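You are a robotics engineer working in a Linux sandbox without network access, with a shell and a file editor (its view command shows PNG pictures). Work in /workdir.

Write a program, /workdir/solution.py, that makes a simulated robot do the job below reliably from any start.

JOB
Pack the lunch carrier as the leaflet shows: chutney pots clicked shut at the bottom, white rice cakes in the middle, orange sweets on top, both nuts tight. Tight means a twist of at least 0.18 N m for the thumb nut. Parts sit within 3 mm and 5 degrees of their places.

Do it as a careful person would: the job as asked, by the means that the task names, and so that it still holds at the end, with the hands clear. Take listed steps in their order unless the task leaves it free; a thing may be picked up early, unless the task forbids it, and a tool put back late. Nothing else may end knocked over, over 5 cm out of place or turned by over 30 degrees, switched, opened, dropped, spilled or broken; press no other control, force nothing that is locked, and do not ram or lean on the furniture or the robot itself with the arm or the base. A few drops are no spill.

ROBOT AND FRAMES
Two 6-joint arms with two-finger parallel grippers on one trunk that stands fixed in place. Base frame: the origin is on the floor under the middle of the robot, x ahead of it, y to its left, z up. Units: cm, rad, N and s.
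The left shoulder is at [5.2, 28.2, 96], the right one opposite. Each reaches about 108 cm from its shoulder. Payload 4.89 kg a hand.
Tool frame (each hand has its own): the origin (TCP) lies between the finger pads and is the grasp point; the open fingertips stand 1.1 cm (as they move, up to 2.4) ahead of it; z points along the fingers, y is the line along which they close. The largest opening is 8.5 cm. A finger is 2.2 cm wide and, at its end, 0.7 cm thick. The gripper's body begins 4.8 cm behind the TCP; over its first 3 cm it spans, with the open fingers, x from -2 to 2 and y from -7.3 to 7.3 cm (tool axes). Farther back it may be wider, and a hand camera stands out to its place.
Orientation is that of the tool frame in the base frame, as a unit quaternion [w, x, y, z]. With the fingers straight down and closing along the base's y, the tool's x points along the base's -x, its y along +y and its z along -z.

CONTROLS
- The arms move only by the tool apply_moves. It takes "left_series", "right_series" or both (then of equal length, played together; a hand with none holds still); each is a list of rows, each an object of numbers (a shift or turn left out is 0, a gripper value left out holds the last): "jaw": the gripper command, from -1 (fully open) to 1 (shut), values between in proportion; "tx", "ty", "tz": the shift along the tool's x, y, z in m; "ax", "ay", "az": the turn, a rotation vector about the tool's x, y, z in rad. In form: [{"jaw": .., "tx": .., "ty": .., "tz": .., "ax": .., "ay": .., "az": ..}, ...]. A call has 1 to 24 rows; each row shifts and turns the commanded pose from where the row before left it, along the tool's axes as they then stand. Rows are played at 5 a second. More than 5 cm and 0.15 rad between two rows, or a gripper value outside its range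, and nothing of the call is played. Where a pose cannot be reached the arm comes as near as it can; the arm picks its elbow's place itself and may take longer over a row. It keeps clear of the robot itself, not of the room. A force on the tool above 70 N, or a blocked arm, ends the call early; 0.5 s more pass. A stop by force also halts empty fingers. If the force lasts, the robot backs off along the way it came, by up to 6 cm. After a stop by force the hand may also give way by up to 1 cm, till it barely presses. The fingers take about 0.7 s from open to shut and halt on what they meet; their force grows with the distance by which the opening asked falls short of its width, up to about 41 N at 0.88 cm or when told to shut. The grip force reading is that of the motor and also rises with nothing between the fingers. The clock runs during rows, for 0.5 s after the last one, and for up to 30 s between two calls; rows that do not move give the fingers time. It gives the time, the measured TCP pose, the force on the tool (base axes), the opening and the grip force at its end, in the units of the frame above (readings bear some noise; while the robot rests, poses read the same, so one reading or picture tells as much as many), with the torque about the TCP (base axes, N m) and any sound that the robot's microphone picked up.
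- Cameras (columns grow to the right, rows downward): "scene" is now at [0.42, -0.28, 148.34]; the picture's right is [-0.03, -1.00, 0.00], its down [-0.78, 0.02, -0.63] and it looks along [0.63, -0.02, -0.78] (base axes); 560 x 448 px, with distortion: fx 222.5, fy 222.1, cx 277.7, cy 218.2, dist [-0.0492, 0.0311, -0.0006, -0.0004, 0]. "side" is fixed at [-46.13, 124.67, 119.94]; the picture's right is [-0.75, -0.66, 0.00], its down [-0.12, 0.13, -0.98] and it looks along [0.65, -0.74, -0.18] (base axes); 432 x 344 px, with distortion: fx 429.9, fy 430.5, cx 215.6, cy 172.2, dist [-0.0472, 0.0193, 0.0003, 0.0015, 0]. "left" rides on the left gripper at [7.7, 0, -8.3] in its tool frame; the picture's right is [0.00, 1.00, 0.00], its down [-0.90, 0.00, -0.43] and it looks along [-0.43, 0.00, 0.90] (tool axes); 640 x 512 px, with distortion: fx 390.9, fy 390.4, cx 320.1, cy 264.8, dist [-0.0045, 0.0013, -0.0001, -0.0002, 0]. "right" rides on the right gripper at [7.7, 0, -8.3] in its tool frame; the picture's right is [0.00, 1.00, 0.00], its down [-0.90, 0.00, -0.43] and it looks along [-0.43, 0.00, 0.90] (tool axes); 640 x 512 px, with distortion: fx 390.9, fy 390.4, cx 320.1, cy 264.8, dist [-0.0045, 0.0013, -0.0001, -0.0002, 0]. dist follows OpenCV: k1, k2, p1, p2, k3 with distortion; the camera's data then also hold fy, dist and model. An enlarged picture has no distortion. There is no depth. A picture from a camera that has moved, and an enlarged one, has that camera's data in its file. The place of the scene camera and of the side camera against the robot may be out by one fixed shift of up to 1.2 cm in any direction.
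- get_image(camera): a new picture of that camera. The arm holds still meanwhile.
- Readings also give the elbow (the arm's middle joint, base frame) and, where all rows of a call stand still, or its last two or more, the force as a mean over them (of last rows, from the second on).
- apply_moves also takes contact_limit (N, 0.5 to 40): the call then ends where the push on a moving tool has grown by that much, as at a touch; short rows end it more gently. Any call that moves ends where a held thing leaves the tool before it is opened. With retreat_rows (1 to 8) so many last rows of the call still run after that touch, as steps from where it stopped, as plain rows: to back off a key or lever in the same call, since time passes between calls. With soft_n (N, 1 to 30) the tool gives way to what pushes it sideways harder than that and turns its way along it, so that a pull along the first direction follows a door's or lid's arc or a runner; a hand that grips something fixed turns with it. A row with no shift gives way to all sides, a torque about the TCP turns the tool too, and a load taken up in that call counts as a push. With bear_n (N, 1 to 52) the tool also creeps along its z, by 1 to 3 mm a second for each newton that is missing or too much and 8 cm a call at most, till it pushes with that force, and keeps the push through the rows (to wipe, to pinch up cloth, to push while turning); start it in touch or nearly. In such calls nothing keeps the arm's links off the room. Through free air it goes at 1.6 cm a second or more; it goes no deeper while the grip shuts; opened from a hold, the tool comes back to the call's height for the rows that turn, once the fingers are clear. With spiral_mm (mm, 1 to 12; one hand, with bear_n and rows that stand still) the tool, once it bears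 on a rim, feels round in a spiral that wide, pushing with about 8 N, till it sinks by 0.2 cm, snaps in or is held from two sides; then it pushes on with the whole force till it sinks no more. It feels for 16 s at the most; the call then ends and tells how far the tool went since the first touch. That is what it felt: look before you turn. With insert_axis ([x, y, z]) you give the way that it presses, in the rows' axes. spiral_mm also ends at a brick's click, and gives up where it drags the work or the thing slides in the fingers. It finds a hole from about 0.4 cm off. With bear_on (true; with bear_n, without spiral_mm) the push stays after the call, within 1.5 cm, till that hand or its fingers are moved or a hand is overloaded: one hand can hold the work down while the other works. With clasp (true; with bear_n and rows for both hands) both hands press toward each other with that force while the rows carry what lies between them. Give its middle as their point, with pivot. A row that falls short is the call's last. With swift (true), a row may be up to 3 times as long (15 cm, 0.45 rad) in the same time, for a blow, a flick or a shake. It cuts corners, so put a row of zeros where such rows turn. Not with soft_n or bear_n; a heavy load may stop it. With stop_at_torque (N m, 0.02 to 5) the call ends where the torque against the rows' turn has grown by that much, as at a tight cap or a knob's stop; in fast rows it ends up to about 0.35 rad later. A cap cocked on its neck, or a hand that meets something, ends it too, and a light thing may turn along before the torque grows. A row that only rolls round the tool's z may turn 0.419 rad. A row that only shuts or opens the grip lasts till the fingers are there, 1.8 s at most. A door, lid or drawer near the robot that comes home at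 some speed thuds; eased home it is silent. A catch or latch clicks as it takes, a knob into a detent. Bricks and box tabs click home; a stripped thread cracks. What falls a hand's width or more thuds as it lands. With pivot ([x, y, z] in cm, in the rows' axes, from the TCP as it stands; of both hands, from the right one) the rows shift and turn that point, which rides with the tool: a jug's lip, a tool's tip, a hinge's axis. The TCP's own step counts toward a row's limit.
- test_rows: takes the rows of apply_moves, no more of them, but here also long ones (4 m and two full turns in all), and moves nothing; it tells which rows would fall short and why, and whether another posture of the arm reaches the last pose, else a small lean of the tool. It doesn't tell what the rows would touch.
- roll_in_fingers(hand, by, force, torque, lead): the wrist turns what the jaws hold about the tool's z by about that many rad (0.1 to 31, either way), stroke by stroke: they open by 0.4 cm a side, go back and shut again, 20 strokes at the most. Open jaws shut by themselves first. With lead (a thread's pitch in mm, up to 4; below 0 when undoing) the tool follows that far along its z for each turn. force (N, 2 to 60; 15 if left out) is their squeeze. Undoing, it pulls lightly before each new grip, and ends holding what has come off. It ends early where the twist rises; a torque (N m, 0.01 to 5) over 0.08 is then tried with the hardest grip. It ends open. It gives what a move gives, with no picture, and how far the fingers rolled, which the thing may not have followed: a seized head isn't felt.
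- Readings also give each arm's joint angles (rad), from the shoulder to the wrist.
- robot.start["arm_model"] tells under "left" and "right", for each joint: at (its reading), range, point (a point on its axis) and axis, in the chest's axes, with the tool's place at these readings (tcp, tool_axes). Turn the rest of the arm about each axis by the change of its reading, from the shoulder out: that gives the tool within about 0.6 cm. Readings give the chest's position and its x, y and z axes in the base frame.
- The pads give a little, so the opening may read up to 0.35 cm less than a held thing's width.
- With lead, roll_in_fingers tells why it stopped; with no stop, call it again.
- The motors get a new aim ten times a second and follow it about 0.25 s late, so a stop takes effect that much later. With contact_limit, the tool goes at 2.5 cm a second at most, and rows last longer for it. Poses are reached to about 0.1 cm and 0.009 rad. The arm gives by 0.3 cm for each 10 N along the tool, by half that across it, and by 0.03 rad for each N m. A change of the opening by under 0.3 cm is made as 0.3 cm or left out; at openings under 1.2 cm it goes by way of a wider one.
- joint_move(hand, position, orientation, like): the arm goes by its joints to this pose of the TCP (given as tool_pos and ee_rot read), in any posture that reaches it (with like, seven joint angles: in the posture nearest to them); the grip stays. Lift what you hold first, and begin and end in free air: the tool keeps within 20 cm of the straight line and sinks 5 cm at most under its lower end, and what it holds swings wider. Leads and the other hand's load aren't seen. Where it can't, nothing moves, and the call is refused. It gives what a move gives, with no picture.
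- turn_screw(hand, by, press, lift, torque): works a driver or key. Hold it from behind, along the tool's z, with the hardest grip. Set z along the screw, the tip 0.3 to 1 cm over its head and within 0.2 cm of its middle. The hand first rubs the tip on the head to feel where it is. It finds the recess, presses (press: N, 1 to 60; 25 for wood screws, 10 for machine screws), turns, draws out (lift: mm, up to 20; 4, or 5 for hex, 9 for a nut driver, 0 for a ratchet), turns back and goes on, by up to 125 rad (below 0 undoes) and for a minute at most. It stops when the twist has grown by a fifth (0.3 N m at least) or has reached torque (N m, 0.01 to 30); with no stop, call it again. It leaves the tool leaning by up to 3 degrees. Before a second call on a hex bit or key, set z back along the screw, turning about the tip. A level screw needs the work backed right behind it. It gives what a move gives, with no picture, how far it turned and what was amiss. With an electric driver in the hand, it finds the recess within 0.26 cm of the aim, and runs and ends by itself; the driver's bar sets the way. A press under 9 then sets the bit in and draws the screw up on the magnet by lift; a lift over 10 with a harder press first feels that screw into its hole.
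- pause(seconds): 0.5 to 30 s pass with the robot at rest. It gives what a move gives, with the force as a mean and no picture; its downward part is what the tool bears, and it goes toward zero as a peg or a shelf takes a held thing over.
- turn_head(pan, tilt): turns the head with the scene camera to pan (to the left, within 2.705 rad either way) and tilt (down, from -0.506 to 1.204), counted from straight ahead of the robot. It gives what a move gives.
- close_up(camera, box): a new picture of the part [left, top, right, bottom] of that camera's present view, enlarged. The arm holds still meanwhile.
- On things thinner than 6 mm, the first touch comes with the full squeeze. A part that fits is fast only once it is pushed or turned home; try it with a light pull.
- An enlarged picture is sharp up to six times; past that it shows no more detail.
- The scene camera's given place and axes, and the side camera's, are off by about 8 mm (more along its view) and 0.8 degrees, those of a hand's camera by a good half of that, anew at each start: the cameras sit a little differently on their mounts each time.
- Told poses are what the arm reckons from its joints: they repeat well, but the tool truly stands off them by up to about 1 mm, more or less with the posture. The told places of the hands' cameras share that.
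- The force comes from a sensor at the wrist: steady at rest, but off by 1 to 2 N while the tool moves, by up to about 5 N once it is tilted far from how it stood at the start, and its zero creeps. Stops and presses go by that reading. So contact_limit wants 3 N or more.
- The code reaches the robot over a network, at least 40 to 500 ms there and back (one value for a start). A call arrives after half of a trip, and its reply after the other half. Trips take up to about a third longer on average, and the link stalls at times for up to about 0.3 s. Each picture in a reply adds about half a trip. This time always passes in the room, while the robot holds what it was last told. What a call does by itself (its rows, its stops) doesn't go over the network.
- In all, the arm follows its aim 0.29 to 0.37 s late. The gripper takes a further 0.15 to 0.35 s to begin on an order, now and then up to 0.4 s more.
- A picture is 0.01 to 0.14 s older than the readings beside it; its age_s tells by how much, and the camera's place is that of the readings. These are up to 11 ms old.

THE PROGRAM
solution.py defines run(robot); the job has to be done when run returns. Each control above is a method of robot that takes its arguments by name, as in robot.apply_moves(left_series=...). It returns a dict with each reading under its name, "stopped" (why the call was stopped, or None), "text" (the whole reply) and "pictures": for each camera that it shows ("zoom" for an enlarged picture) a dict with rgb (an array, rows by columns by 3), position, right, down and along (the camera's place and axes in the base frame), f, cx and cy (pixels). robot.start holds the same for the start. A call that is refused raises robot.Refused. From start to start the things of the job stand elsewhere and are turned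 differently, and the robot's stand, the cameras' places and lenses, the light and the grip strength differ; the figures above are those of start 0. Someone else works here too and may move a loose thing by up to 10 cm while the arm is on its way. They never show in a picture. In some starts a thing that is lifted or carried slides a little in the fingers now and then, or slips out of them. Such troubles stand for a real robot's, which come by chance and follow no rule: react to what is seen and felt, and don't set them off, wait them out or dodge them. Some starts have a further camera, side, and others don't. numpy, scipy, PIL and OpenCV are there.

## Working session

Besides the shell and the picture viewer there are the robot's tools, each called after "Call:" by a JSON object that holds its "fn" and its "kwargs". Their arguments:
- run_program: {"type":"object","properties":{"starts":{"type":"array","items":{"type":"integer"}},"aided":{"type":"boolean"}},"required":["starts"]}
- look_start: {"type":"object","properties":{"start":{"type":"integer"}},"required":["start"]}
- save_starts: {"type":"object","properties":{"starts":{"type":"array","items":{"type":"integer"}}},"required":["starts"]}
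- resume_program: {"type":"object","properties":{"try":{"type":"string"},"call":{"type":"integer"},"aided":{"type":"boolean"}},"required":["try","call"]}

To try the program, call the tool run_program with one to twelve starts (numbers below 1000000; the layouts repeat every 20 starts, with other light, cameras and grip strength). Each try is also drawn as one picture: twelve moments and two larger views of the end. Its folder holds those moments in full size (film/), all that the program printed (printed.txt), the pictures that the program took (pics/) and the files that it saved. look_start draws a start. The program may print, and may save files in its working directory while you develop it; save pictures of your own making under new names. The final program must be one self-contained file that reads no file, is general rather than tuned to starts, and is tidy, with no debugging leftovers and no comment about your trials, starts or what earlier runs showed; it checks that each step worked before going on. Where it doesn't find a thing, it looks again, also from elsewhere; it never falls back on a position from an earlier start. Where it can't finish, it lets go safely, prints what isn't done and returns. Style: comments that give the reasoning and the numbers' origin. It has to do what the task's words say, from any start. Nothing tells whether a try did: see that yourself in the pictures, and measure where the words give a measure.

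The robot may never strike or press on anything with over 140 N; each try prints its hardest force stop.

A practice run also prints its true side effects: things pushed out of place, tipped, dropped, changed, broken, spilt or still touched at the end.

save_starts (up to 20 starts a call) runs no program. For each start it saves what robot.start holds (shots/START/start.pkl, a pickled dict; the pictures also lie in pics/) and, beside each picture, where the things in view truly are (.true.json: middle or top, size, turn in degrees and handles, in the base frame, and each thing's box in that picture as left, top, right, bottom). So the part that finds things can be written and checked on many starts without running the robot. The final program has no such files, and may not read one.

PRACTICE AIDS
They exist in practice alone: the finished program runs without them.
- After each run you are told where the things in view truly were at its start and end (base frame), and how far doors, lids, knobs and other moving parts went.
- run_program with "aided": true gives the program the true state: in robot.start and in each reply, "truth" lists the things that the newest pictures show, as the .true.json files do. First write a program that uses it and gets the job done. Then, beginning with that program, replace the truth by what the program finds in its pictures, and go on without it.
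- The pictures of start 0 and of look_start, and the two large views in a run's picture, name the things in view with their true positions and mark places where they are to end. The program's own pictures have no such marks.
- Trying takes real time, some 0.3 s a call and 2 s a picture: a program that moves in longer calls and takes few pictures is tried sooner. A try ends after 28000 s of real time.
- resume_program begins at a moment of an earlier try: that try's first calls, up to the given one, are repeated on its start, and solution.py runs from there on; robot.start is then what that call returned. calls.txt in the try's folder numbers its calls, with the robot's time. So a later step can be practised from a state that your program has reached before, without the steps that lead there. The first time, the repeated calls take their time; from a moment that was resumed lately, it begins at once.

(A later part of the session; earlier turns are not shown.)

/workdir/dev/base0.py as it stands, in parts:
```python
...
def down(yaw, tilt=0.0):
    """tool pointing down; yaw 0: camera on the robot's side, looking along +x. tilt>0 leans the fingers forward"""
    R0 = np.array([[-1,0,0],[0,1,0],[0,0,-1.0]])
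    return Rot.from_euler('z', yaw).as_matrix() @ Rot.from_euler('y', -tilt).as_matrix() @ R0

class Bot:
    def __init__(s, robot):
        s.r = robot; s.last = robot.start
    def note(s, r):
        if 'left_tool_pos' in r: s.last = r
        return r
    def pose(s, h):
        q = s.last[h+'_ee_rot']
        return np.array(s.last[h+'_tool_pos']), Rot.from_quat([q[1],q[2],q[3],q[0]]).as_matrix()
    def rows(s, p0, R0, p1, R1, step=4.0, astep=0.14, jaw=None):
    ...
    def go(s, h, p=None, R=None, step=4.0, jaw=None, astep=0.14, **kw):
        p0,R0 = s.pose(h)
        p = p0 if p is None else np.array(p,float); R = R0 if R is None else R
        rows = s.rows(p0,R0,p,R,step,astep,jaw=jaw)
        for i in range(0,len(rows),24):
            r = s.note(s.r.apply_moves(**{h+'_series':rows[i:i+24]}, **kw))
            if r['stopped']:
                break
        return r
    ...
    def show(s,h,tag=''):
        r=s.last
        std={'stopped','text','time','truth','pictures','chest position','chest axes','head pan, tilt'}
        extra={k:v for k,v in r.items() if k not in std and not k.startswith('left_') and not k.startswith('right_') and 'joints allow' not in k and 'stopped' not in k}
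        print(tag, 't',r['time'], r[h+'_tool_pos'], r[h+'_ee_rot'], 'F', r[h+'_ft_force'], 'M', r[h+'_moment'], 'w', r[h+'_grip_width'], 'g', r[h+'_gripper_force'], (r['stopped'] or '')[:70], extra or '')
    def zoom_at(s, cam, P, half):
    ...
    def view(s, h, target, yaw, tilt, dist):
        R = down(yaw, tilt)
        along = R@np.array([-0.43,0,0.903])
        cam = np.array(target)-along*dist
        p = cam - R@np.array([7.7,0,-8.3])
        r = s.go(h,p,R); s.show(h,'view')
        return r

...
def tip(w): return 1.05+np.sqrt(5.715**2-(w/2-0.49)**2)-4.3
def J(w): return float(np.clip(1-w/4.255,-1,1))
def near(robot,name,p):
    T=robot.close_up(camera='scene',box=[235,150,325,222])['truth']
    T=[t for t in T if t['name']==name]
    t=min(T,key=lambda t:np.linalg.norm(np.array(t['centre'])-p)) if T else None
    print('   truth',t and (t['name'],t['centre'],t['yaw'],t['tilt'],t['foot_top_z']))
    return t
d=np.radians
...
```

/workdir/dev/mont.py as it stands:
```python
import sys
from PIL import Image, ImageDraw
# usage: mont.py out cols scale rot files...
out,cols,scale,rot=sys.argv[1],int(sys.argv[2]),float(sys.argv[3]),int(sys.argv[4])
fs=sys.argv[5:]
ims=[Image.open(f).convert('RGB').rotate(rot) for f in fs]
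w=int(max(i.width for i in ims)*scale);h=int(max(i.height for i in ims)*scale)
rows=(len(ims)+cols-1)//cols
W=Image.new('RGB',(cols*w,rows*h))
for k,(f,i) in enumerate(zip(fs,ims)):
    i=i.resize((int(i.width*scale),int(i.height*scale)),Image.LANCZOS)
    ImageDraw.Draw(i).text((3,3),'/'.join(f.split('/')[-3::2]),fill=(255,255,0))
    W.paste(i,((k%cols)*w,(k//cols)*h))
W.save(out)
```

```bash
cd /workdir; python3 - <<'EOF'
s=open('dev/base0.py').read()
s=s.replace("""        p0,R0 = s.pose(h)
        p = p0 if""","""        p0,R0 = s.cmd.get(h) or s.pose(h)
        p = p0 if""").replace("""                break
        return r
    def play(s,h,rows,**kw):
""","""                break
        s.cmd[h]=None if (r['stopped'] or 'out of reach' in r['text']) else (p,R)
        return r
    def play(s,h,rows,**kw):
        if any(set(r)-{'jaw'} for r in rows): s.cmd[h]=None
""").replace("s.last = robot.start","s.last = robot.start; s.cmd={}")
open('dev/base0.py','w').write(s)
EOF
cat dev/base0.py > solution.py; cat >> solution.py <<'EOF'
def run(robot):
    b=Bot(robot); h='right'
    b.note(robot.pause(seconds=0.5))
    F=np.array([72.53,-3.21,74]); fy=d(-44.46)
    R=down(fy); v=R[:,1]; Rp=down(fy+np.pi/2)
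    Q=F-3*v
    b.go(h,Q+Z*7.2,Rp,jaw=1); b.go(h,Q+Z*6,Rp,step=.2,contact_limit=4); b.show(h,'touch')
    for i in range(8):
        r=b.play(h,[{'tz':.001},{'tz':.001},{}]); b.show(h,'press')
        if 'heard' in r: break
    b.go(h,Q+Z*21,Rp); b.cmd[h]=None; near(robot,'pot lid',Q)
    def tin(T,yaw,lvl):
        R=down(d(yaw)); g=np.array(T)-6.0*R[:,1]+Z*4.6
        b.go(h,g+16*Z,R,jaw=J(2.5)); b.go(h,g,R,step=2); b.play(h,[{'jaw':1}]); b.go(h,g+16*Z,R,step=2)
        R=down(fy); g=F-6.0*R[:,1]
        b.go(h,g+Z*20.6,R,step=2); b.go(h,g+Z*16.8,R,step=1); robot.get_image(camera=h)
        b.go(h,g+Z*4.5,R,step=.3,contact_limit=5); b.show(h,'down')
        b.play(h,[{'jaw':J(1.6)}]); b.go(h,g+Z*24,R); near(robot,'lunch tin',F+Z*(3+4.2*lvl))
        b.go(h,F+Z*24,Rp); robot.get_image(camera=h)
    def food(name,P,s,yaw,ws,hz,lvl,op):
        P=np.array(P); R=down(d(yaw)); off=Z*(hz+tip(ws[-1]))
        b.go(h,P+Z*21,R,jaw=J(6)); b.go(h,P+off+4*Z,R); b.play(h,[{}]);robot.get_image(camera=h)
        b.go(h,P+off,R,step=1)
        for w in ws:
            b.play(h,[{'jaw':J(op)},{'jaw':J(w)},{},{},{}]);b.show(h,'shut %s'%w)
        b.go(h,P+Z*21,R,step=3); robot.get_image(camera=h); b.show(h,'up')
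        Q=F+s*3.0*v
        b.go(h,Q+Z*21,Rp,step=3); b.go(h,Q+off+Z*(2.5+4.2*lvl),Rp,step=2); robot.get_image(camera=h)
        b.go(h,Q+off+Z*(.6+4.2*lvl),Rp,step=.1,contact_limit=3); b.show(h,'set')
        b.play(h,[{'jaw':J(op)}]); b.go(h,Q+Z*22,Rp); near(robot,name,Q+Z*4*lvl)
    tin([44.97,-.1,74],-41.71,1)
    food('rice cake',[77.8,-32.8,74.4],1,45,[4.8,4.7,4.6,4.5],.5,1,5.4)
    food('rice cake',[83.2,-26.8,74.4],-1,45,[4.6],.5,1,5.4)
    tin([58.43,11.04,74],-41.31,2)
    food('sweet ball',[79.2,-43.6,74],1,-45,[4.2,4.1,4.0,3.9],.4,2,4.8)
    food('sweet ball',[90.2,-32.8,74.4],-1,-45,[3.9],.9,2,4.8)
EOF
```

```text
(no output)
```

Call:
{"fn": "resume_program", "kwargs": {"try": "007_start0", "call": 153, "aided": true}}

```text
start 0: the program ran to its end; ended at 379 s after 104 calls; force stops 0; side effects: none; picture: runs/009_start0/film.png
truly, at the start (base frame, cm): carrier frame middle [72.5, -3.2, 81.5], turned -44.0 degrees; lunch tin middle [58.4, -14.7, 76.2], turned 44.0 degrees; lunch tin middle [45.0, -0.1, 76.2], turned -42.0 degrees; lunch tin middle [58.4, 11.1, 76.2], turned -41.0 degrees; carrier lid middle [96.8, -18.9, 75.2], turned -46.0 degrees; carrier handle middle [78.7, 4.2, 76.6], turned -43.0 degrees; chutney pot middle [75.0, -27.2, 75.7], turned -43.0 degrees; rice cake middle [77.8, -32.8, 75.6], turned 138.0 degrees; sweet ball middle [79.2, -43.6, 75.6], turned 32.0 degrees; chutney pot middle [77.4, -21.5, 75.7], turned 138.0 degrees; rice cake middle [83.2, -26.8, 75.6], turned 138.0 degrees; sweet ball middle [90.2, -32.8, 76.0], turned -122.0 degrees; pot lid middle [83.3, -13.0, 74.6], turned 128.0 degrees; thumb nut middle [66.0, 26.7, 74.9], turned -93.0 degrees; pot lid middle [88.9, -7.6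, 74.6], turned 161.0 degrees; thumb nut middle [65.8, 18.8, 74.9], turned 71.0 degrees
truly, at the end (base frame, cm): carrier frame middle [72.5, -3.2, 81.5], turned -44.0 degrees; lunch tin middle [72.7, -3.2, 76.8], turned -44.0 degrees; lunch tin middle [72.6, -3.2, 80.9], turned -45.0 degrees; lunch tin middle [72.5, -3.2, 85.0], turned -45.0 degrees; carrier lid middle [96.8, -18.9, 75.2], turned -46.0 degrees; carrier handle middle [78.7, 4.2, 76.6], turned -43.0 degrees; chutney pot middle [74.7, -1.1, 76.3], turned -89.0 degrees; rice cake middle [74.7, -0.9, 80.3], turned 138.0 degrees; sweet ball middle [74.6, -1.0, 84.8], turned 123.0 degrees; chutney pot middle [70.4, -5.4, 76.3], turned -132.0 degrees; rice cake middle [70.4, -5.4, 80.3], turned 138.0 degrees; sweet ball middle [70.9, -4.8, 84.8], turned -32.0 degrees; pot lid middle [74.7, -1.1, 77.4], turned 124.0 degrees; thumb nut middle [66.0, 26.7, 74.9], turned -93.0 degrees; pot lid middle [70.4, -5.4, 77.4], turned 160.0 degrees; thumb nut middle [65.8, 18.8, 74.9], turned 71.0 degrees
ol; the comma 
up t 263.1 [77.84, -32.81, 95.43] [-0.003, -0.383, 0.924, 0.001] F [0.3, 0.0, -0.6] M [0.03, 0.06, -0.02] w 4.55 g 1.0  
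set t 272.7 [74.7, -1.04, 81.78] [-0.003, -0.386, 0.923, 0.001] F [-0.2, 0.0, 0.5] M [-0.03, 0.01, 0.0] w 4.55 g 1.3 stopped in row 18 (right hand): the force on the tool changed by as mu 
   truth ('rice cake', [74.7, -1.0, 80.3], 138.0, 0, [79.1, 81.5])
shut 4.6 t 284.0 [83.22, -26.83, 77.09] [-0.001, -0.382, 0.924, 0.0] F [-0.1, 0.4, 0.6] M [-0.04, -0.01, 0.0] w 4.65 g 0.6  
up t 286.1 [83.19, -26.86, 95.45] [-0.001, -0.382, 0.924, 0.0] F [-0.1, 0.1, -0.3] M [0.0, -0.01, -0.02] w 4.65 g 1.0  
set t 295.6 [70.4, -5.39, 81.74] [0.0, -0.386, 0.923, 0.0] F [0.4, 0.3, 0.3] M [-0.02, 0.08, 0.01] w 4.65 g 0.8 stopped in row 20 (right hand): the force on the tool changed by as mu 
   truth ('rice cake', [70.4, -5.4, 80.3], 138.0, 0, [79.1, 81.5])
down t 315.8 [68.35, -7.48, 87.32] [0.001, 0.378, 0.926, 0.0] F [0.7, 0.0, 0.1] M [0.01, 0.08, 0.0] w 0.43 g 37.8 stopped in row 14 (right hand): the force on the tool changed by as mu 
   truth ('lunch tin', [72.5, -3.2, 85.0], -45.0, 0, [82.8, 87.2])
shut 4.2 t 331.5 [79.18, -43.63, 76.61] [-0.003, 0.381, 0.925, 0.001] F [-0.1, -0.1, 1.4] M [0.08, -0.06, 0.05] w 4.32 g 3.5  
shut 4.1 t 333.8 [79.17, -43.62, 76.63] [-0.003, 0.38, 0.925, 0.002] F [-0.4, 0.5, 0.9] M [0.07, -0.05, 0.05] w 4.29 g 6.8  
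shut 4.0 t 336.3 [79.18, -43.61, 76.63] [0.0, 0.379, 0.926, 0.0] F [0.9, 0.2, 2.5] M [0.09, -0.07, 0.1] w 4.29 g 10.6  
shut 3.9 t 338.8 [79.15, -43.6, 76.62] [0.0, 0.382, 0.924, 0.001] F [-0.3, 0.7, -0.1] M [0.03, -0.02, 0.04] w 4.29 g 11.4  
up t 340.9 [79.26, -43.6, 94.91] [0.0, 0.382, 0.924, 0.0] F [0.0, 0.1, -0.5] M [0.01, 0.02, 0.0] w 4.03 g 2.2  
set t 351.1 [74.57, -1.11, 85.95] [0.0, -0.388, 0.921, 0.002] F [0.1, 0.0, 1.4] M [-0.04, 0.02, 0.01] w 4.09 g 3.7 stopped in row 19 (right hand): the force on the tool changed by as mu 
   truth ('sweet ball', [74.6, -1.0, 84.8], 123.0, 0, [83.2, 86.5])
shut 3.9 t 364.0 [90.2, -32.77, 77.62] [0.002, 0.383, 0.924, -0.001] F [-0.4, 0.2, 0.8] M [-0.03, -0.02, 0.0] w 4.09 g 3.9  
up t 365.9 [90.21, -32.76, 95.46] [0.001, 0.383, 0.924, 0.0] F [0.9, -0.1, -0.3] M [0.05, 0.15, 0.02] w 4.09 g 4.2  
set t 375.7 [70.39, -5.34, 86.36] [0.0, -0.388, 0.922, 0.001] F [0.4, 0.2, 0.5] M [-0.03, 0.07, 0.0] w 4.09 g 3.9 stopped in row 20 (right hand): the force on the tool changed by as mu 
   truth ('sweet ball', [70.9, -4.8, 84.8], -32.0, 0, [83.2, 86.5])
```

```bash
cd /workdir; R=$(ls -d runs/* | tail -1); echo $R; cat $R/printed.txt | cut -c1-170 | head -28; fs=($(ls $R/pics/*right.png)); python3 dev/mont.py tmp/m.png 4 .6 0 ${fs[@]: -16};  tail -1 $R/calls.txt
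```

```text
runs/009_start0
touch t 207.1 [70.41, -5.34, 80.5] [-0.001, -0.387, 0.922, 0.002] F [-0.1, 0.8, 1.5] M [-0.1, -0.01, 0.0] w 0.0 g 30.9 stopped in row 7 (right hand): the force on the too
press t 208.4 [70.42, -5.33, 80.49] [-0.001, -0.387, 0.922, 0.002] F [-0.4, 0.7, 4.7] M [-0.14, 0.01, 0.0] w 0.0 g 30.6  
press t 209.8 [70.49, -5.29, 80.48] [0.0, -0.387, 0.922, 0.001] F [-0.9, 0.1, 8.8] M [-0.07, 0.05, 0.0] w 0.0 g 30.5  
press t 211.2 [70.49, -5.32, 80.46] [0.001, -0.387, 0.922, 0.002] F [-0.3, 1.1, 12.2] M [-0.07, 0.05, 0.0] w 0.0 g 31.1  
press t 212.5 [70.53, -5.29, 80.45] [0.001, -0.387, 0.922, 0.001] F [-2.9, -0.2, 14.3] M [-0.13, 0.08, 0.0] w 0.0 g 30.4  
press t 213.8 [70.53, -5.3, 80.44] [0.002, -0.387, 0.922, 0.002] F [-1.8, 0.6, 18.3] M [-0.07, 0.09, 0.0] w 0.0 g 30.9  
press t 215.1 [70.48, -5.3, 80.33] [0.001, -0.387, 0.922, 0.0] F [-3.9, -1.6, 20.4] M [-0.11, 0.1, 0.0] w 0.0 g 30.7  {'heard': 'snap'}
   truth ('pot lid', [70.4, -5.4, 77.4], 160.0, 0, [76.8, 78.0])
down t 238.4 [68.39, -7.53, 83.23] [0.003, 0.379, 0.926, -0.001] F [-0.2, 0.6, -0.1] M [-0.07, -0.03, 0.07] w 0.43 g 37.8 stopped in row 4 (right hand): the force on the 
   truth ('lunch tin', [72.6, -3.2, 80.9], -45.0, 0, [78.7, 83.1])
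shut 4.8 t 253.4 [77.76, -32.81, 77.13] [-0.003, -0.383, 0.924, 0.001] F [-0.2, 0.6, -0.3] M [-0.06, -0.02, 0.01] w 4.79 g 0.1  
shut 4.7 t 256.0 [77.76, -32.81, 77.14] [-0.003, -0.383, 0.924, 0.001] F [0.2, 0.0, 0.1] M [0.0, 0.03, 0.02] w 4.72 g 0.6  
shut 4.6 t 258.5 [77.76, -32.81, 77.15] [-0.003, -0.383, 0.924, 0.0] F [0.0, 0.6, 0.8] M [-0.06, 0.01, 0.0] w 4.65 g 0.6  
shut 4.5 t 261.0 [77.78, -32.81, 77.07] [-0.004, -0.383, 0.924, 0.0] F [-0.2, 0.1, -0.1] M [0.02, -0.03, 0.01] w 5.48 g 0.0 stopped in row 5 (right hand): the held thing 
up t 263.1 [77.84, -32.81, 95.43] [-0.003, -0.383, 0.924, 0.001] F [0.3, 0.0, -0.6] M [0.03, 0.06, -0.02] w 4.55 g 1.0  
set t 272.7 [74.7, -1.04, 81.78] [-0.003, -0.386, 0.923, 0.001] F [-0.2, 0.0, 0.5] M [-0.03, 0.01, 0.0] w 4.55 g 1.3 stopped in row 18 (right hand): the force on the tool
   truth ('rice cake', [74.7, -1.0, 80.3], 138.0, 0, [79.1, 81.5])
shut 4.6 t 284.0 [83.22, -26.83, 77.09] [-0.001, -0.382, 0.924, 0.0] F [-0.1, 0.4, 0.6] M [-0.04, -0.01, 0.0] w 4.65 g 0.6  
up t 286.1 [83.19, -26.86, 95.45] [-0.001, -0.382, 0.924, 0.0] F [-0.1, 0.1, -0.3] M [0.0, -0.01, -0.02] w 4.65 g 1.0  
set t 295.6 [70.4, -5.39, 81.74] [0.0, -0.386, 0.923, 0.0] F [0.4, 0.3, 0.3] M [-0.02, 0.08, 0.01] w 4.65 g 0.8 stopped in row 20 (right hand): the force on the tool chan
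   truth ('rice cake', [70.4, -5.4, 80.3], 138.0, 0, [79.1, 81.5])
down t 315.8 [68.35, -7.48, 87.32] [0.001, 0.378, 0.926, 0.0] F [0.7, 0.0, 0.1] M [0.01, 0.08, 0.0] w 0.43 g 37.8 stopped in row 14 (right hand): the force on the tool ch
   truth ('lunch tin', [72.5, -3.2, 85.0], -45.0, 0, [82.8, 87.2])
shut 4.2 t 331.5 [79.18, -43.63, 76.61] [-0.003, 0.381, 0.925, 0.001] F [-0.1, -0.1, 1.4] M [0.08, -0.06, 0.05] w 4.32 g 3.5  
shut 4.1 t 333.8 [79.17, -43.62, 76.63] [-0.003, 0.38, 0.925, 0.002] F [-0.4, 0.5, 0.9] M [0.07, -0.05, 0.05] w 4.29 g 6.8  
shut 4.0 t 336.3 [79.18, -43.61, 76.63] [0.0, 0.379, 0.926, 0.0] F [0.9, 0.2, 2.5] M [0.09, -0.07, 0.1] w 4.29 g 10.6  
shut 3.9 t 338.8 [79.15, -43.6, 76.62] [0.0, 0.382, 0.924, 0.001] F [-0.3, 0.7, -0.1] M [0.03, -0.02, 0.04] w 4.29 g 11.4  
up t 340.9 [79.26, -43.6, 94.91] [0.0, 0.382, 0.924, 0.0] F [0.0, 0.1, -0.5] M [0.01, 0.02, 0.0] w 4.03 g 2.2  
257 378.4 s close_up
```

View /workdir/tmp/m.png

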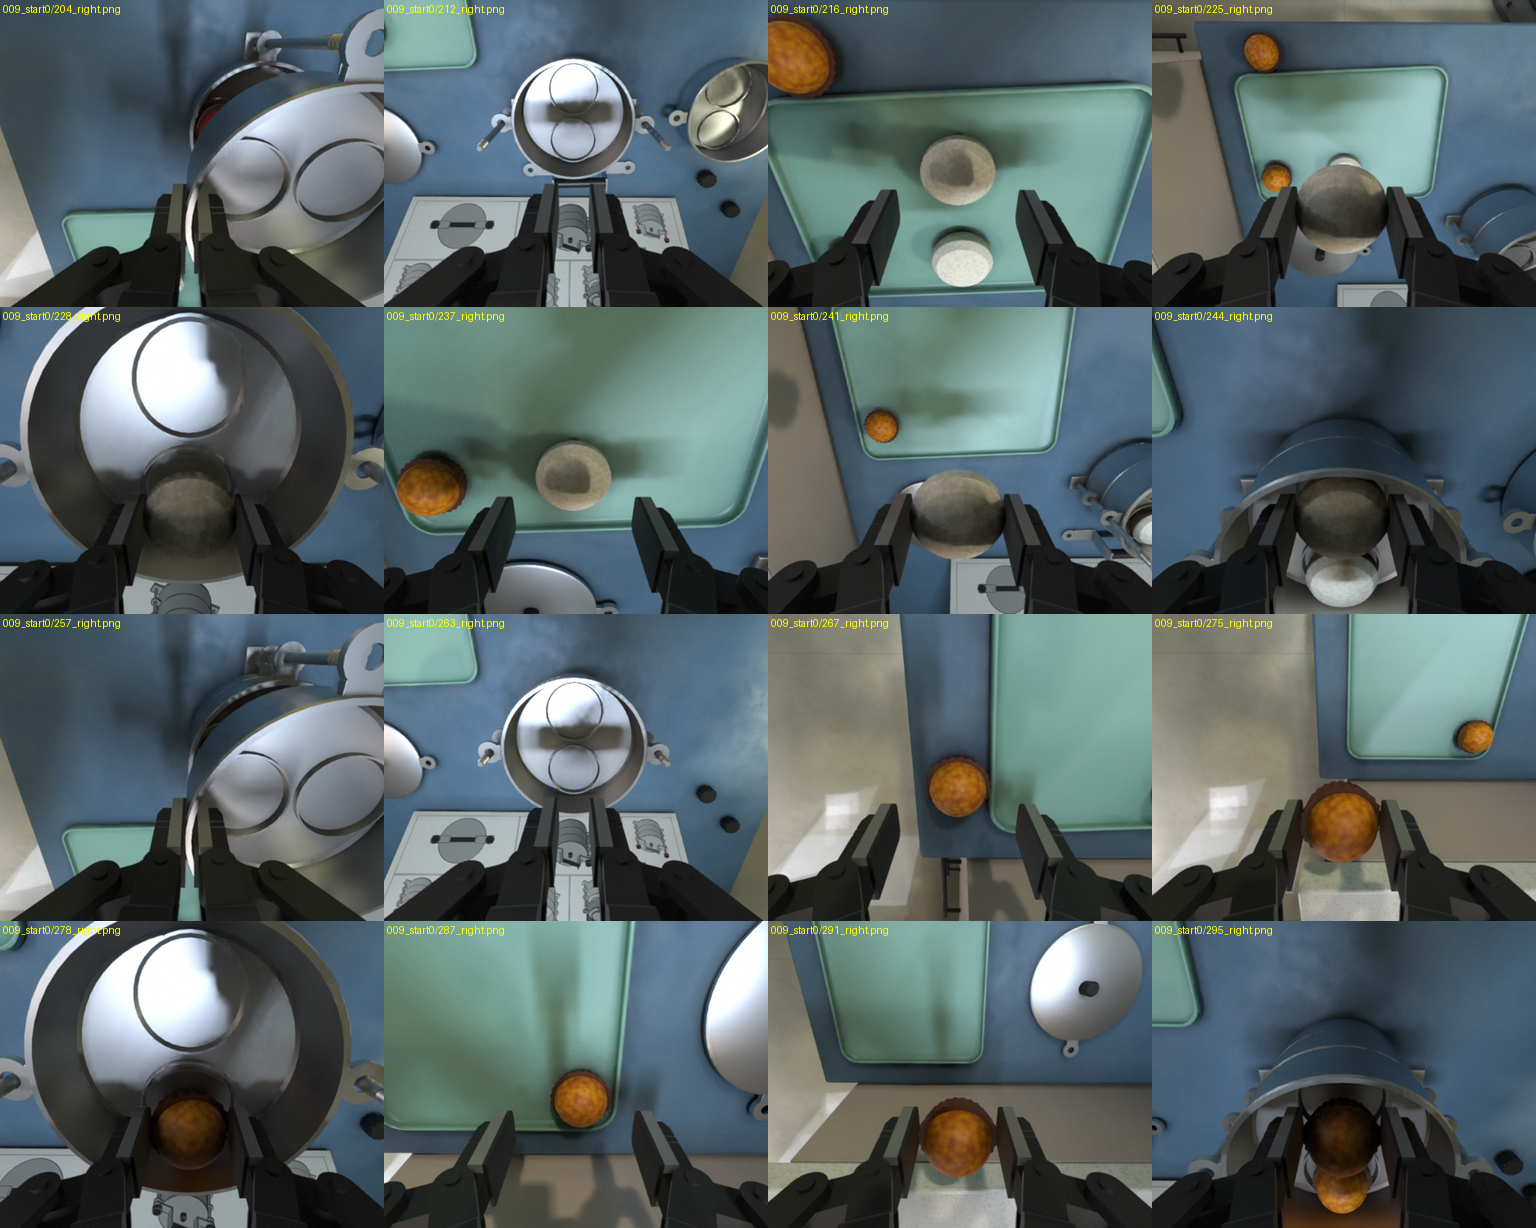

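```bash
cd /workdir; cat dev/base0.py > solution.py; cat >> solution.py <<'EOF'
def run(robot):
    b=Bot(robot); h='right'
    b.note(robot.pause(seconds=0.5))
    F=np.array([72.53,-3.21,74]); fy=d(-44.46)
    u=np.array([np.cos(fy),np.sin(fy),0]); Rp=down(fy+np.pi/2)
    def thread(name,P,oy,yaw,tilt,gz,depth,op):
        P=np.array(P);R=down(d(yaw),d(tilt)); g=P+Z*gz-R[:,2]*depth
        b.go(h,g+16*Z,R,jaw=J(op)); b.go(h,g+5*Z,R,step=2); b.play(h,[{}]);robot.get_image(camera=h); b.go(h,g,R,step=1); b.show(h,'at')
        b.play(h,[{'jaw':1}]); b.show(h,'shut'); robot.get_image(camera=h); b.go(h,g+17*Z,R,step=2)
        M=Rot.from_euler('z',fy-d(oy)).as_matrix(); R=M@R; g=F+M@(g-P)
        b.go(h,g+Z*17,R,step=2); b.go(h,g+Z*15.4,R,step=1); b.play(h,[{}]); robot.get_image(camera=h); near(robot,name,F)
        b.go(h,g+Z*12,R,step=.2,contact_limit=5); b.show(h,'down')
        b.play(h,[{'jaw':J(op)}]); b.go(h,g+Z*22,R); near(robot,name,F)
        b.go(h,F+Z*27,Rp,jaw=-1); robot.get_image(camera=h)
    thread('carrier lid',[96.76,-18.93,74],-45.78,22,12,1.6,2.0,3.5)
    thread('carrier handle',[78.67,4.16,74],-43.01,-43.01,0,4.6,1.2,3.5)
    N=np.array([65.8,18.8,74]); R=down(d(45)); off=Z*(0.6+tip(2.6))
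    b.go(h,N+Z*25,R,jaw=J(3.8)); b.go(h,N+off+4*Z,R); b.play(h,[{}]);robot.get_image(camera=h); b.go(h,N+off,R,step=1)
    b.play(h,[{'jaw':J(2.0)}]); b.show(h,'shut'); b.go(h,N+Z*25,R)
    Q=F-7.4*u; R=down(fy)
    b.go(h,Q+Z*25,R); b.go(h,Q+off+Z*15.6,R,step=1); b.play(h,[{}]); robot.get_image(camera=h); near(robot,'thumb nut',Q)
    b.go(h,Q+off+Z*14,R,step=.1,contact_limit=3); b.show(h,'down'); near(robot,'thumb nut',Q)
    robot.pause(seconds=.5)
    for i in range(8):
        r=b.note(robot.roll_in_fingers(hand=h,by=3.14 if i<2 else 12,force=15,torque=0.25,lead=1.0)); b.show(h,'roll'); near(robot,'thumb nut',Q)
        if r['stopped']: break
    near(robot,'carrier frame',Q);robot.get_image(camera=h)
EOF
```

```text
(no output)
```

Call:
{"fn": "resume_program", "kwargs": {"try": "009_start0", "call": 257, "aided": true}}

```text
start 0: the program ran to its end; ended at 637 s after 66 calls; force stops 1, the hardest at 86 N; side effects: none; picture: runs/010_start0/film.png
truly, at the start (base frame, cm): carrier frame middle [72.5, -3.2, 81.5], turned -44.0 degrees; lunch tin middle [58.4, -14.7, 76.2], turned 44.0 degrees; lunch tin middle [45.0, -0.1, 76.2], turned -42.0 degrees; lunch tin middle [58.4, 11.1, 76.2], turned -41.0 degrees; carrier lid middle [96.8, -18.9, 75.2], turned -46.0 degrees; carrier handle middle [78.7, 4.2, 76.6], turned -43.0 degrees; chutney pot middle [75.0, -27.2, 75.7], turned -43.0 degrees; rice cake middle [77.8, -32.8, 75.6], turned 138.0 degrees; sweet ball middle [79.2, -43.6, 75.6], turned 32.0 degrees; chutney pot middle [77.4, -21.5, 75.7], turned 138.0 degrees; rice cake middle [83.2, -26.8, 75.6], turned 138.0 degrees; sweet ball middle [90.2, -32.8, 76.0], turned -122.0 degrees; pot lid middle [83.3, -13.0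, 74.6], turned 128.0 degrees; thumb nut middle [66.0, 26.7, 74.9], turned -93.0 degrees; pot lid middle [88.9, -7.6, 74.6], turned 161.0 degrees; thumb nut middle [65.8, 18.8, 74.9], turned 71.0 degrees
truly, at the end (base frame, cm): carrier frame middle [72.4, -3.1, 81.5], turned -44.0 degrees; lunch tin middle [72.5, -3.1, 76.8], turned -44.0 degrees; lunch tin middle [72.5, -3.1, 80.9], turned -44.0 degrees; lunch tin middle [72.4, -3.1, 85.0], turned -44.0 degrees; carrier lid middle [72.4, -3.0, 88.0], turned -44.0 degrees; carrier handle middle [78.7, 4.2, 76.6], turned -43.0 degrees; chutney pot middle [74.5, -1.5, 76.3], turned -91.0 degrees; rice cake middle [74.6, -1.0, 80.3], turned 138.0 degrees; sweet ball middle [74.3, -1.1, 84.8], turned 123.0 degrees; rice cake middle [70.3, -5.4, 80.3], turned 139.0 degrees; sweet ball middle [70.8, -4.8, 84.8], turned -31.0 degrees; pot lid middle [74.5, -1.5, 77.4], turned 122.0 degrees; thumb nut middle [66.0, 26.7, 74.9], turned -93.0 degrees; thumb nut middle [67.1, 2.1, 88.9], turned -17.0 degrees; lunch carrier leaflet middle [92.9, 10.9, 87.3], turned -45.0 degrees; light switch rocker middle [69.6, 48.4, 119.3], turned to 7.0 degrees (shut -7.0, open 7.0)
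truly, parts that move: light switch rocker turns from -7 (shut) to 7 (open) degrees: 7 at the start, 7 to 7 on the way, 7 at the end
e tool passed its limit  {'stops so far': '1, the hardest at 86 N'}
shut t 415.5 [78.92, 4.31, 85.42] [0.006, 0.363, 0.932, -0.019] F [0.5, 0.0, 0.0] M [0.03, 0.09, 0.0] w 0.0 g 30.5  {'stops so far': '1, the hardest at 86 N'}
   truth ('carrier handle', [78.7, 4.2, 76.6], -43.0, 0, [74.0, 79.3])
down t 426.2 [72.44, -3.24, 91.78] [0.003, 0.376, 0.927, 0.002] F [0.2, 0.2, 0.3] M [-0.03, 0.06, 0.02] w 0.0 g 30.5  {'stops so far': '1, the hardest at 86 N'}
   truth ('carrier handle', [78.7, 4.2, 76.6], -43.0, 0, [74.0, 79.3])
shut t 440.3 [65.83, 18.76, 76.92] [0.001, -0.382, 0.924, -0.002] F [0.4, 0.0, 0.5] M [0.0, 0.07, 0.0] w 2.61 g 21.5  {'stops so far': '1, the hardest at 86 N'}
   truth ('thumb nut', [67.2, 1.9, 90.6], -19.0, 1, [89.7, 91.6])
down t 452.3 [67.19, 1.96, 91.5] [0.0, 0.379, 0.926, 0.001] F [0.2, 1.0, 0.3] M [-0.09, 0.06, -0.01] w 2.61 g 20.9 stopped in row 14 (right hand): the force on the tool changed by as mu {'stops so far': '1, the hardest at 86 N'}
   truth ('thumb nut', [67.2, 2.0, 89.5], -19.0, 0, [88.6, 90.5])
roll t 469.8 [67.18, 1.92, 91.49] [0.0, 0.791, 0.612, -0.001] F [-0.1, 0.4, -0.5] M [-0.04, 0.04, -0.02] w 3.89 g 0.0  {'stops so far': '1, the hardest at 86 N', 'fingers rolled': 3.142, 'strokes': 2}
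   truth ('thumb nut', [67.2, 2.0, 89.5], 160.0, 0, [88.5, 90.4])
roll t 494.5 [67.17, 1.98, 91.42] [0.0, 0.791, 0.612, -0.001] F [0.4, -0.2, -0.2] M [0.04, 0.1, -0.02] w 3.89 g 0.0  {'stops so far': '1, the hardest at 86 N', 'fingers rolled': 3.142, 'strokes': 3}
   truth ('thumb nut', [67.2, 2.0, 89.4], -20.0, 0, [88.5, 90.4])
roll t 545.2 [67.19, 1.96, 91.22] [-0.003, 0.591, 0.806, 0.003] F [0.7, -0.4, -0.4] M [0.07, 0.13, 0.01] w 3.89 g 0.2  {'stops so far': '1, the hardest at 86 N', 'fingers rolled': 12.008, 'strokes': 5}
   truth ('thumb nut', [67.2, 2.0, 89.2], 12.0, 0, [88.3, 90.2])
roll t 597.1 [67.2, 1.99, 90.99] [-0.001, 0.343, 0.939, 0.004] F [-0.1, 0.0, -0.7] M [0.0, 0.01, 0.0] w 3.89 g 0.0  {'stops so far': '1, the hardest at 86 N', 'fingers rolled': 12.008, 'strokes': 5}
   truth ('thumb nut', [67.2, 2.0, 89.0], 44.0, 0, [88.1, 90.0])
roll t 635.8 [67.16, 2.02, 90.93] [0.0, 0.412, 0.911, 0.005] F [0.1, -0.1, -0.5] M [0.01, 0.02, 0.0] w 3.89 g 0.0 the twist at the wrist rose to the torque asked for {'stops so far': '1, the hardest at 86 N', 'fingers rolled': 6.929, 'strokes': 5}
   truth ('thumb nut', [67.1, 2.1, 88.9], -17.0, 0, [88.0, 89.9])
   truth ('carrier frame', [72.4, -3.1, 81.5], -44.0, 0, [74.0, 88.9])
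```

```bash
cd /workdir; R=$(ls -d runs/* | tail -1); echo $R; cat $R/printed.txt | cut -c1-520 | head -27; fs=($(ls $R/pics/*right.png)); python3 dev/mont.py tmp/m.png 4 .7 0 ${fs[@]: -11} $(ls $R/pics/*zoom.png | tail -1);  grep -E "pause|roll" $R/calls.txt
```

```text
runs/010_start0
at t 386.8 [96.32, -19.07, 77.56] [0.103, -0.192, 0.976, 0.02] F [-0.2, -0.3, -0.7] M [0.06, -0.01, 0.01] w 3.53 g 0.2  
shut t 388.3 [96.32, -19.07, 77.53] [0.103, -0.188, 0.976, 0.02] F [-0.3, -0.2, 0.6] M [-0.04, 0.07, 0.0] w 1.55 g 41.1  
   truth ('carrier lid', [72.5, -3.2, 90.7], -45.0, 0, [89.4, 91.9])
down t 401.7 [72.09, -3.39, 90.32] [0.101, -0.199, 0.974, 0.022] F [-0.4, 0.4, 0.3] M [-0.07, -0.08, 0.01] w 1.55 g 41.0 stopped in row 18 (right hand): the force on the tool changed by as mu 
   truth ('carrier lid', [72.5, -3.2, 88.0], -45.0, 0, [86.8, 89.2])
at t 414.0 [78.83, 4.23, 85.46] [0.004, 0.363, 0.931, -0.034] F [0.9, 0.6, 0.9] M [-0.01, 0.1, -0.02] w 3.46 g 0.2 stopped in row 5 (right hand): the force on the tool passed its limit  {'stops so far': '1, the hardest at 86 N'}
shut t 415.5 [78.92, 4.31, 85.42] [0.006, 0.363, 0.932, -0.019] F [0.5, 0.0, 0.0] M [0.03, 0.09, 0.0] w 0.0 g 30.5  {'stops so far': '1, the hardest at 86 N'}
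   truth ('carrier handle', [78.7, 4.2, 76.6], -43.0, 0, [74.0, 79.3])
down t 426.2 [72.44, -3.24, 91.78] [0.003, 0.376, 0.927, 0.002] F [0.2, 0.2, 0.3] M [-0.03, 0.06, 0.02] w 0.0 g 30.5  {'stops so far': '1, the hardest at 86 N'}
   truth ('carrier handle', [78.7, 4.2, 76.6], -43.0, 0, [74.0, 79.3])
shut t 440.3 [65.83, 18.76, 76.92] [0.001, -0.382, 0.924, -0.002] F [0.4, 0.0, 0.5] M [0.0, 0.07, 0.0] w 2.61 g 21.5  {'stops so far': '1, the hardest at 86 N'}
   truth ('thumb nut', [67.2, 1.9, 90.6], -19.0, 1, [89.7, 91.6])
down t 452.3 [67.19, 1.96, 91.5] [0.0, 0.379, 0.926, 0.001] F [0.2, 1.0, 0.3] M [-0.09, 0.06, -0.01] w 2.61 g 20.9 stopped in row 14 (right hand): the force on the tool changed by as mu {'stops so far': '1, the hardest at 86 N'}
   truth ('thumb nut', [67.2, 2.0, 89.5], -19.0, 0, [88.6, 90.5])
roll t 469.8 [67.18, 1.92, 91.49] [0.0, 0.791, 0.612, -0.001] F [-0.1, 0.4, -0.5] M [-0.04, 0.04, -0.02] w 3.89 g 0.0  {'stops so far': '1, the hardest at 86 N', 'fingers rolled': 3.142, 'strokes': 2}
   truth ('thumb nut', [67.2, 2.0, 89.5], 160.0, 0, [88.5, 90.4])
roll t 494.5 [67.17, 1.98, 91.42] [0.0, 0.791, 0.612, -0.001] F [0.4, -0.2, -0.2] M [0.04, 0.1, -0.02] w 3.89 g 0.0  {'stops so far': '1, the hardest at 86 N', 'fingers rolled': 3.142, 'strokes': 3}
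   truth ('thumb nut', [67.2, 2.0, 89.4], -20.0, 0, [88.5, 90.4])
roll t 545.2 [67.19, 1.96, 91.22] [-0.003, 0.591, 0.806, 0.003] F [0.7, -0.4, -0.4] M [0.07, 0.13, 0.01] w 3.89 g 0.2  {'stops so far': '1, the hardest at 86 N', 'fingers rolled': 12.008, 'strokes': 5}
   truth ('thumb nut', [67.2, 2.0, 89.2], 12.0, 0, [88.3, 90.2])
roll t 597.1 [67.2, 1.99, 90.99] [-0.001, 0.343, 0.939, 0.004] F [-0.1, 0.0, -0.7] M [0.0, 0.01, 0.0] w 3.89 g 0.0  {'stops so far': '1, the hardest at 86 N', 'fingers rolled': 12.008, 'strokes': 5}
   truth ('thumb nut', [67.2, 2.0, 89.0], 44.0, 0, [88.1, 90.0])
roll t 635.8 [67.16, 2.02, 90.93] [0.0, 0.412, 0.911, 0.005] F [0.1, -0.1, -0.5] M [0.01, 0.02, 0.0] w 3.89 g 0.0 the twist at the wrist rose to the torque asked for {'stops so far': '1, the hardest at 86 N', 'fingers rolled': 6.929, 'strokes': 5}
   truth ('thumb nut', [67.1, 2.1, 88.9], -17.0, 0, [88.0, 89.9])
   truth ('carrier frame', [72.4, -3.1, 81.5], -44.0, 0, [74.0, 88.9])
47 59.1 s pause
154 203.0 s pause
258 379.7 s pause
311 453.6 s pause
312 469.8 s roll_in_fingers
314 494.5 s roll_in_fingers
316 545.2 s roll_in_fingers
318 597.1 s roll_in_fingers
320 635.8 s roll_in_fingers
```

View /workdir/tmp/m.png

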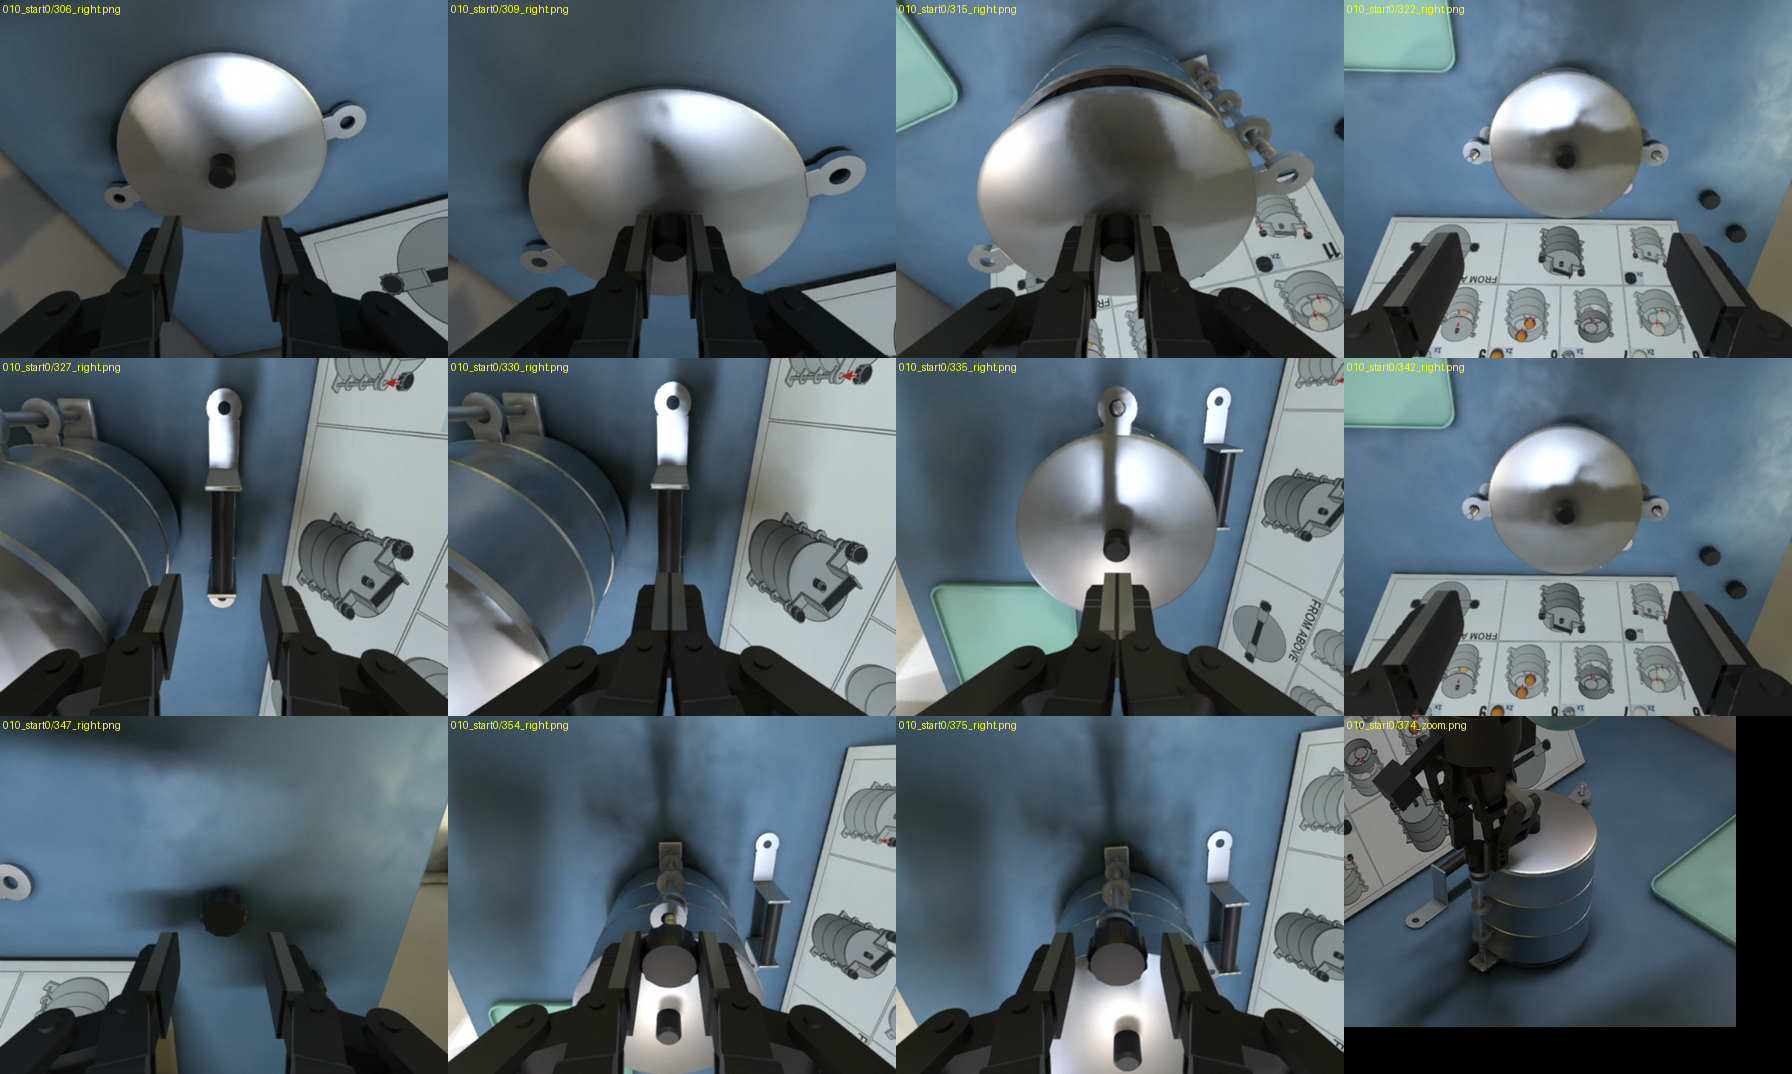

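```bash
cd /workdir; cat dev/base0.py > solution.py; cat >> solution.py <<'EOF'
def run(robot):
    b=Bot(robot)
    b.go('left',[45,35,112],down(d(-90),d(20)))
    b.go('right',[45,-15,105],down(d(90)))
    b.view('left',[45,-15,110],d(-90),d(64.5),42)
    for yaw,ws in ((90,(8.5,5.4,2.5,0)),(0,(5.4,))):
        b.go('right',[45,-15,105],down(d(yaw)))
        for w in ws:
            b.play('right',[{'jaw':J(w)}]); b.show('right')
            b.zoom_at('left',[[45,-15,112]],11)
    b.go('left',[42,45,112],down(0))
    b.view('right',[79,-28,75],d(-45),d(35),28); b.play('right',[{}]); robot.get_image(camera='right')
EOF
python3 - <<'EOF'
from PIL import Image
import json
W=Image.new('RGB',(1600,1200))
for k,i in enumerate([1,7,11,17]):
    t=json.load(open(f'/workdir/shots/{i}/pics/000_scene.true.json'))['things']
    b=[t_['box'] for t_ in t]; x0=min(a[0] for a in b)-25;x1=max(a[2] for a in b)+25;y0=min(a[1] for a in b)-40
    im=Image.open(f'/workdir/shots/{i}/pics/000_scene.png').crop((x0,y0,x1,y0+int((x1-x0)*.75))).resize((800,600),Image.LANCZOS)
    W.paste(im,((k%2)*800,(k//2)*600))
W.resize((1200,900)).save('/workdir/tmp/m2.png')
EOF
```

```text
(no output)
```

Call:
{"fn": "run_program", "kwargs": {"starts": [0], "aided": true}}

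```text
start 0: the program ran to its end; ended at 28 s after 24 calls; force stops 0; side effects: none; picture: runs/011_start0/film.png
truly, at the start (base frame, cm): carrier frame middle [72.5, -3.2, 81.5], turned -44.0 degrees; lunch tin middle [58.4, -14.7, 76.2], turned 44.0 degrees; lunch tin middle [45.0, -0.1, 76.2], turned -42.0 degrees; lunch tin middle [58.4, 11.1, 76.2], turned -41.0 degrees; carrier lid middle [96.8, -18.9, 75.2], turned -46.0 degrees; carrier handle middle [78.7, 4.2, 76.6], turned -43.0 degrees; chutney pot middle [75.0, -27.2, 75.7], turned -43.0 degrees; rice cake middle [77.8, -32.8, 75.6], turned 138.0 degrees; sweet ball middle [79.2, -43.6, 75.6], turned 32.0 degrees; chutney pot middle [77.4, -21.5, 75.7], turned 138.0 degrees; rice cake middle [83.2, -26.8, 75.6], turned 138.0 degrees; sweet ball middle [90.2, -32.8, 76.0], turned -122.0 degrees; pot lid middle [83.3, -13.0, 74.6], turned 128.0 degrees; thumb nut middle [66.0, 26.7, 74.9], turned -93.0 degrees; pot lid middle [88.9, -7.6, 74.6], turned 161.0 degrees; thumb nut middle [65.8, 18.8, 74.9], turned 71.0 degrees
truly, at the end (base frame, cm): carrier frame middle [72.5, -3.2, 81.5], turned -44.0 degrees; lunch tin middle [58.4, -14.7, 76.2], turned 44.0 degrees; lunch tin middle [45.0, -0.1, 76.2], turned -42.0 degrees; lunch tin middle [58.4, 11.1, 76.2], turned -41.0 degrees; carrier lid middle [96.8, -18.9, 75.2], turned -46.0 degrees; carrier handle middle [78.7, 4.2, 76.6], turned -43.0 degrees; chutney pot middle [75.0, -27.2, 75.7], turned -43.0 degrees; rice cake middle [77.8, -32.8, 75.6], turned 138.0 degrees; sweet ball middle [79.2, -43.6, 75.6], turned 32.0 degrees; chutney pot middle [77.4, -21.5, 75.7], turned 138.0 degrees; rice cake middle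 [83.2, -26.8, 75.6], turned 138.0 degrees; sweet ball middle [90.2, -32.8, 76.0], turned -122.0 degrees; pot lid middle [83.3, -13.0, 74.6], turned 128.0 degrees; thumb nut middle [66.0, 26.7, 74.9], turned -93.0 degrees; pot lid middle [88.9, -7.6, 74.6], turned 161.0 degrees; thumb nut middle [65.8, 18.8, 74.9], turned 71.0 degrees
view t 8.2 [45.01, 16.25, 113.44] [0.376, 0.598, 0.598, -0.378] F [2.3, -3.3, 0.2] M [0.18, 0.14, -0.34] w 8.51 g 0.0  
 t 10.0 [44.99, -14.96, 105.08] [0.002, 0.708, -0.706, -0.001] F [0.3, -0.4, -0.5] M [0.08, 0.05, -0.01] w 8.51 g 0.1  
 t 12.0 [44.99, -14.96, 105.08] [0.002, 0.708, -0.706, -0.001] F [0.0, -0.3, -0.3] M [0.05, 0.01, 0.0] w 5.45 g 0.0  
 t 13.7 [44.99, -14.96, 105.08] [0.002, 0.708, -0.706, -0.001] F [-0.2, -0.3, -0.4] M [0.06, -0.01, -0.01] w 2.51 g 0.0  
 t 15.5 [44.99, -14.96, 105.08] [0.002, 0.708, -0.706, -0.001] F [0.0, -0.2, -0.5] M [0.04, 0.01, -0.01] w 0.0 g 30.8  
 t 20.7 [44.98, -14.94, 105.07] [-0.001, -0.003, 1.0, 0.002] F [0.0, 0.0, 0.0] M [0.01, 0.01, -0.01] w 5.35 g 0.0  
view t 27.0 [69.53, -18.58, 86.53] [0.276, 0.366, 0.881, -0.116] F [-0.3, 0.8, -1.5] M [-0.16, -0.1, -0.05] w 5.35 g 0.0
```

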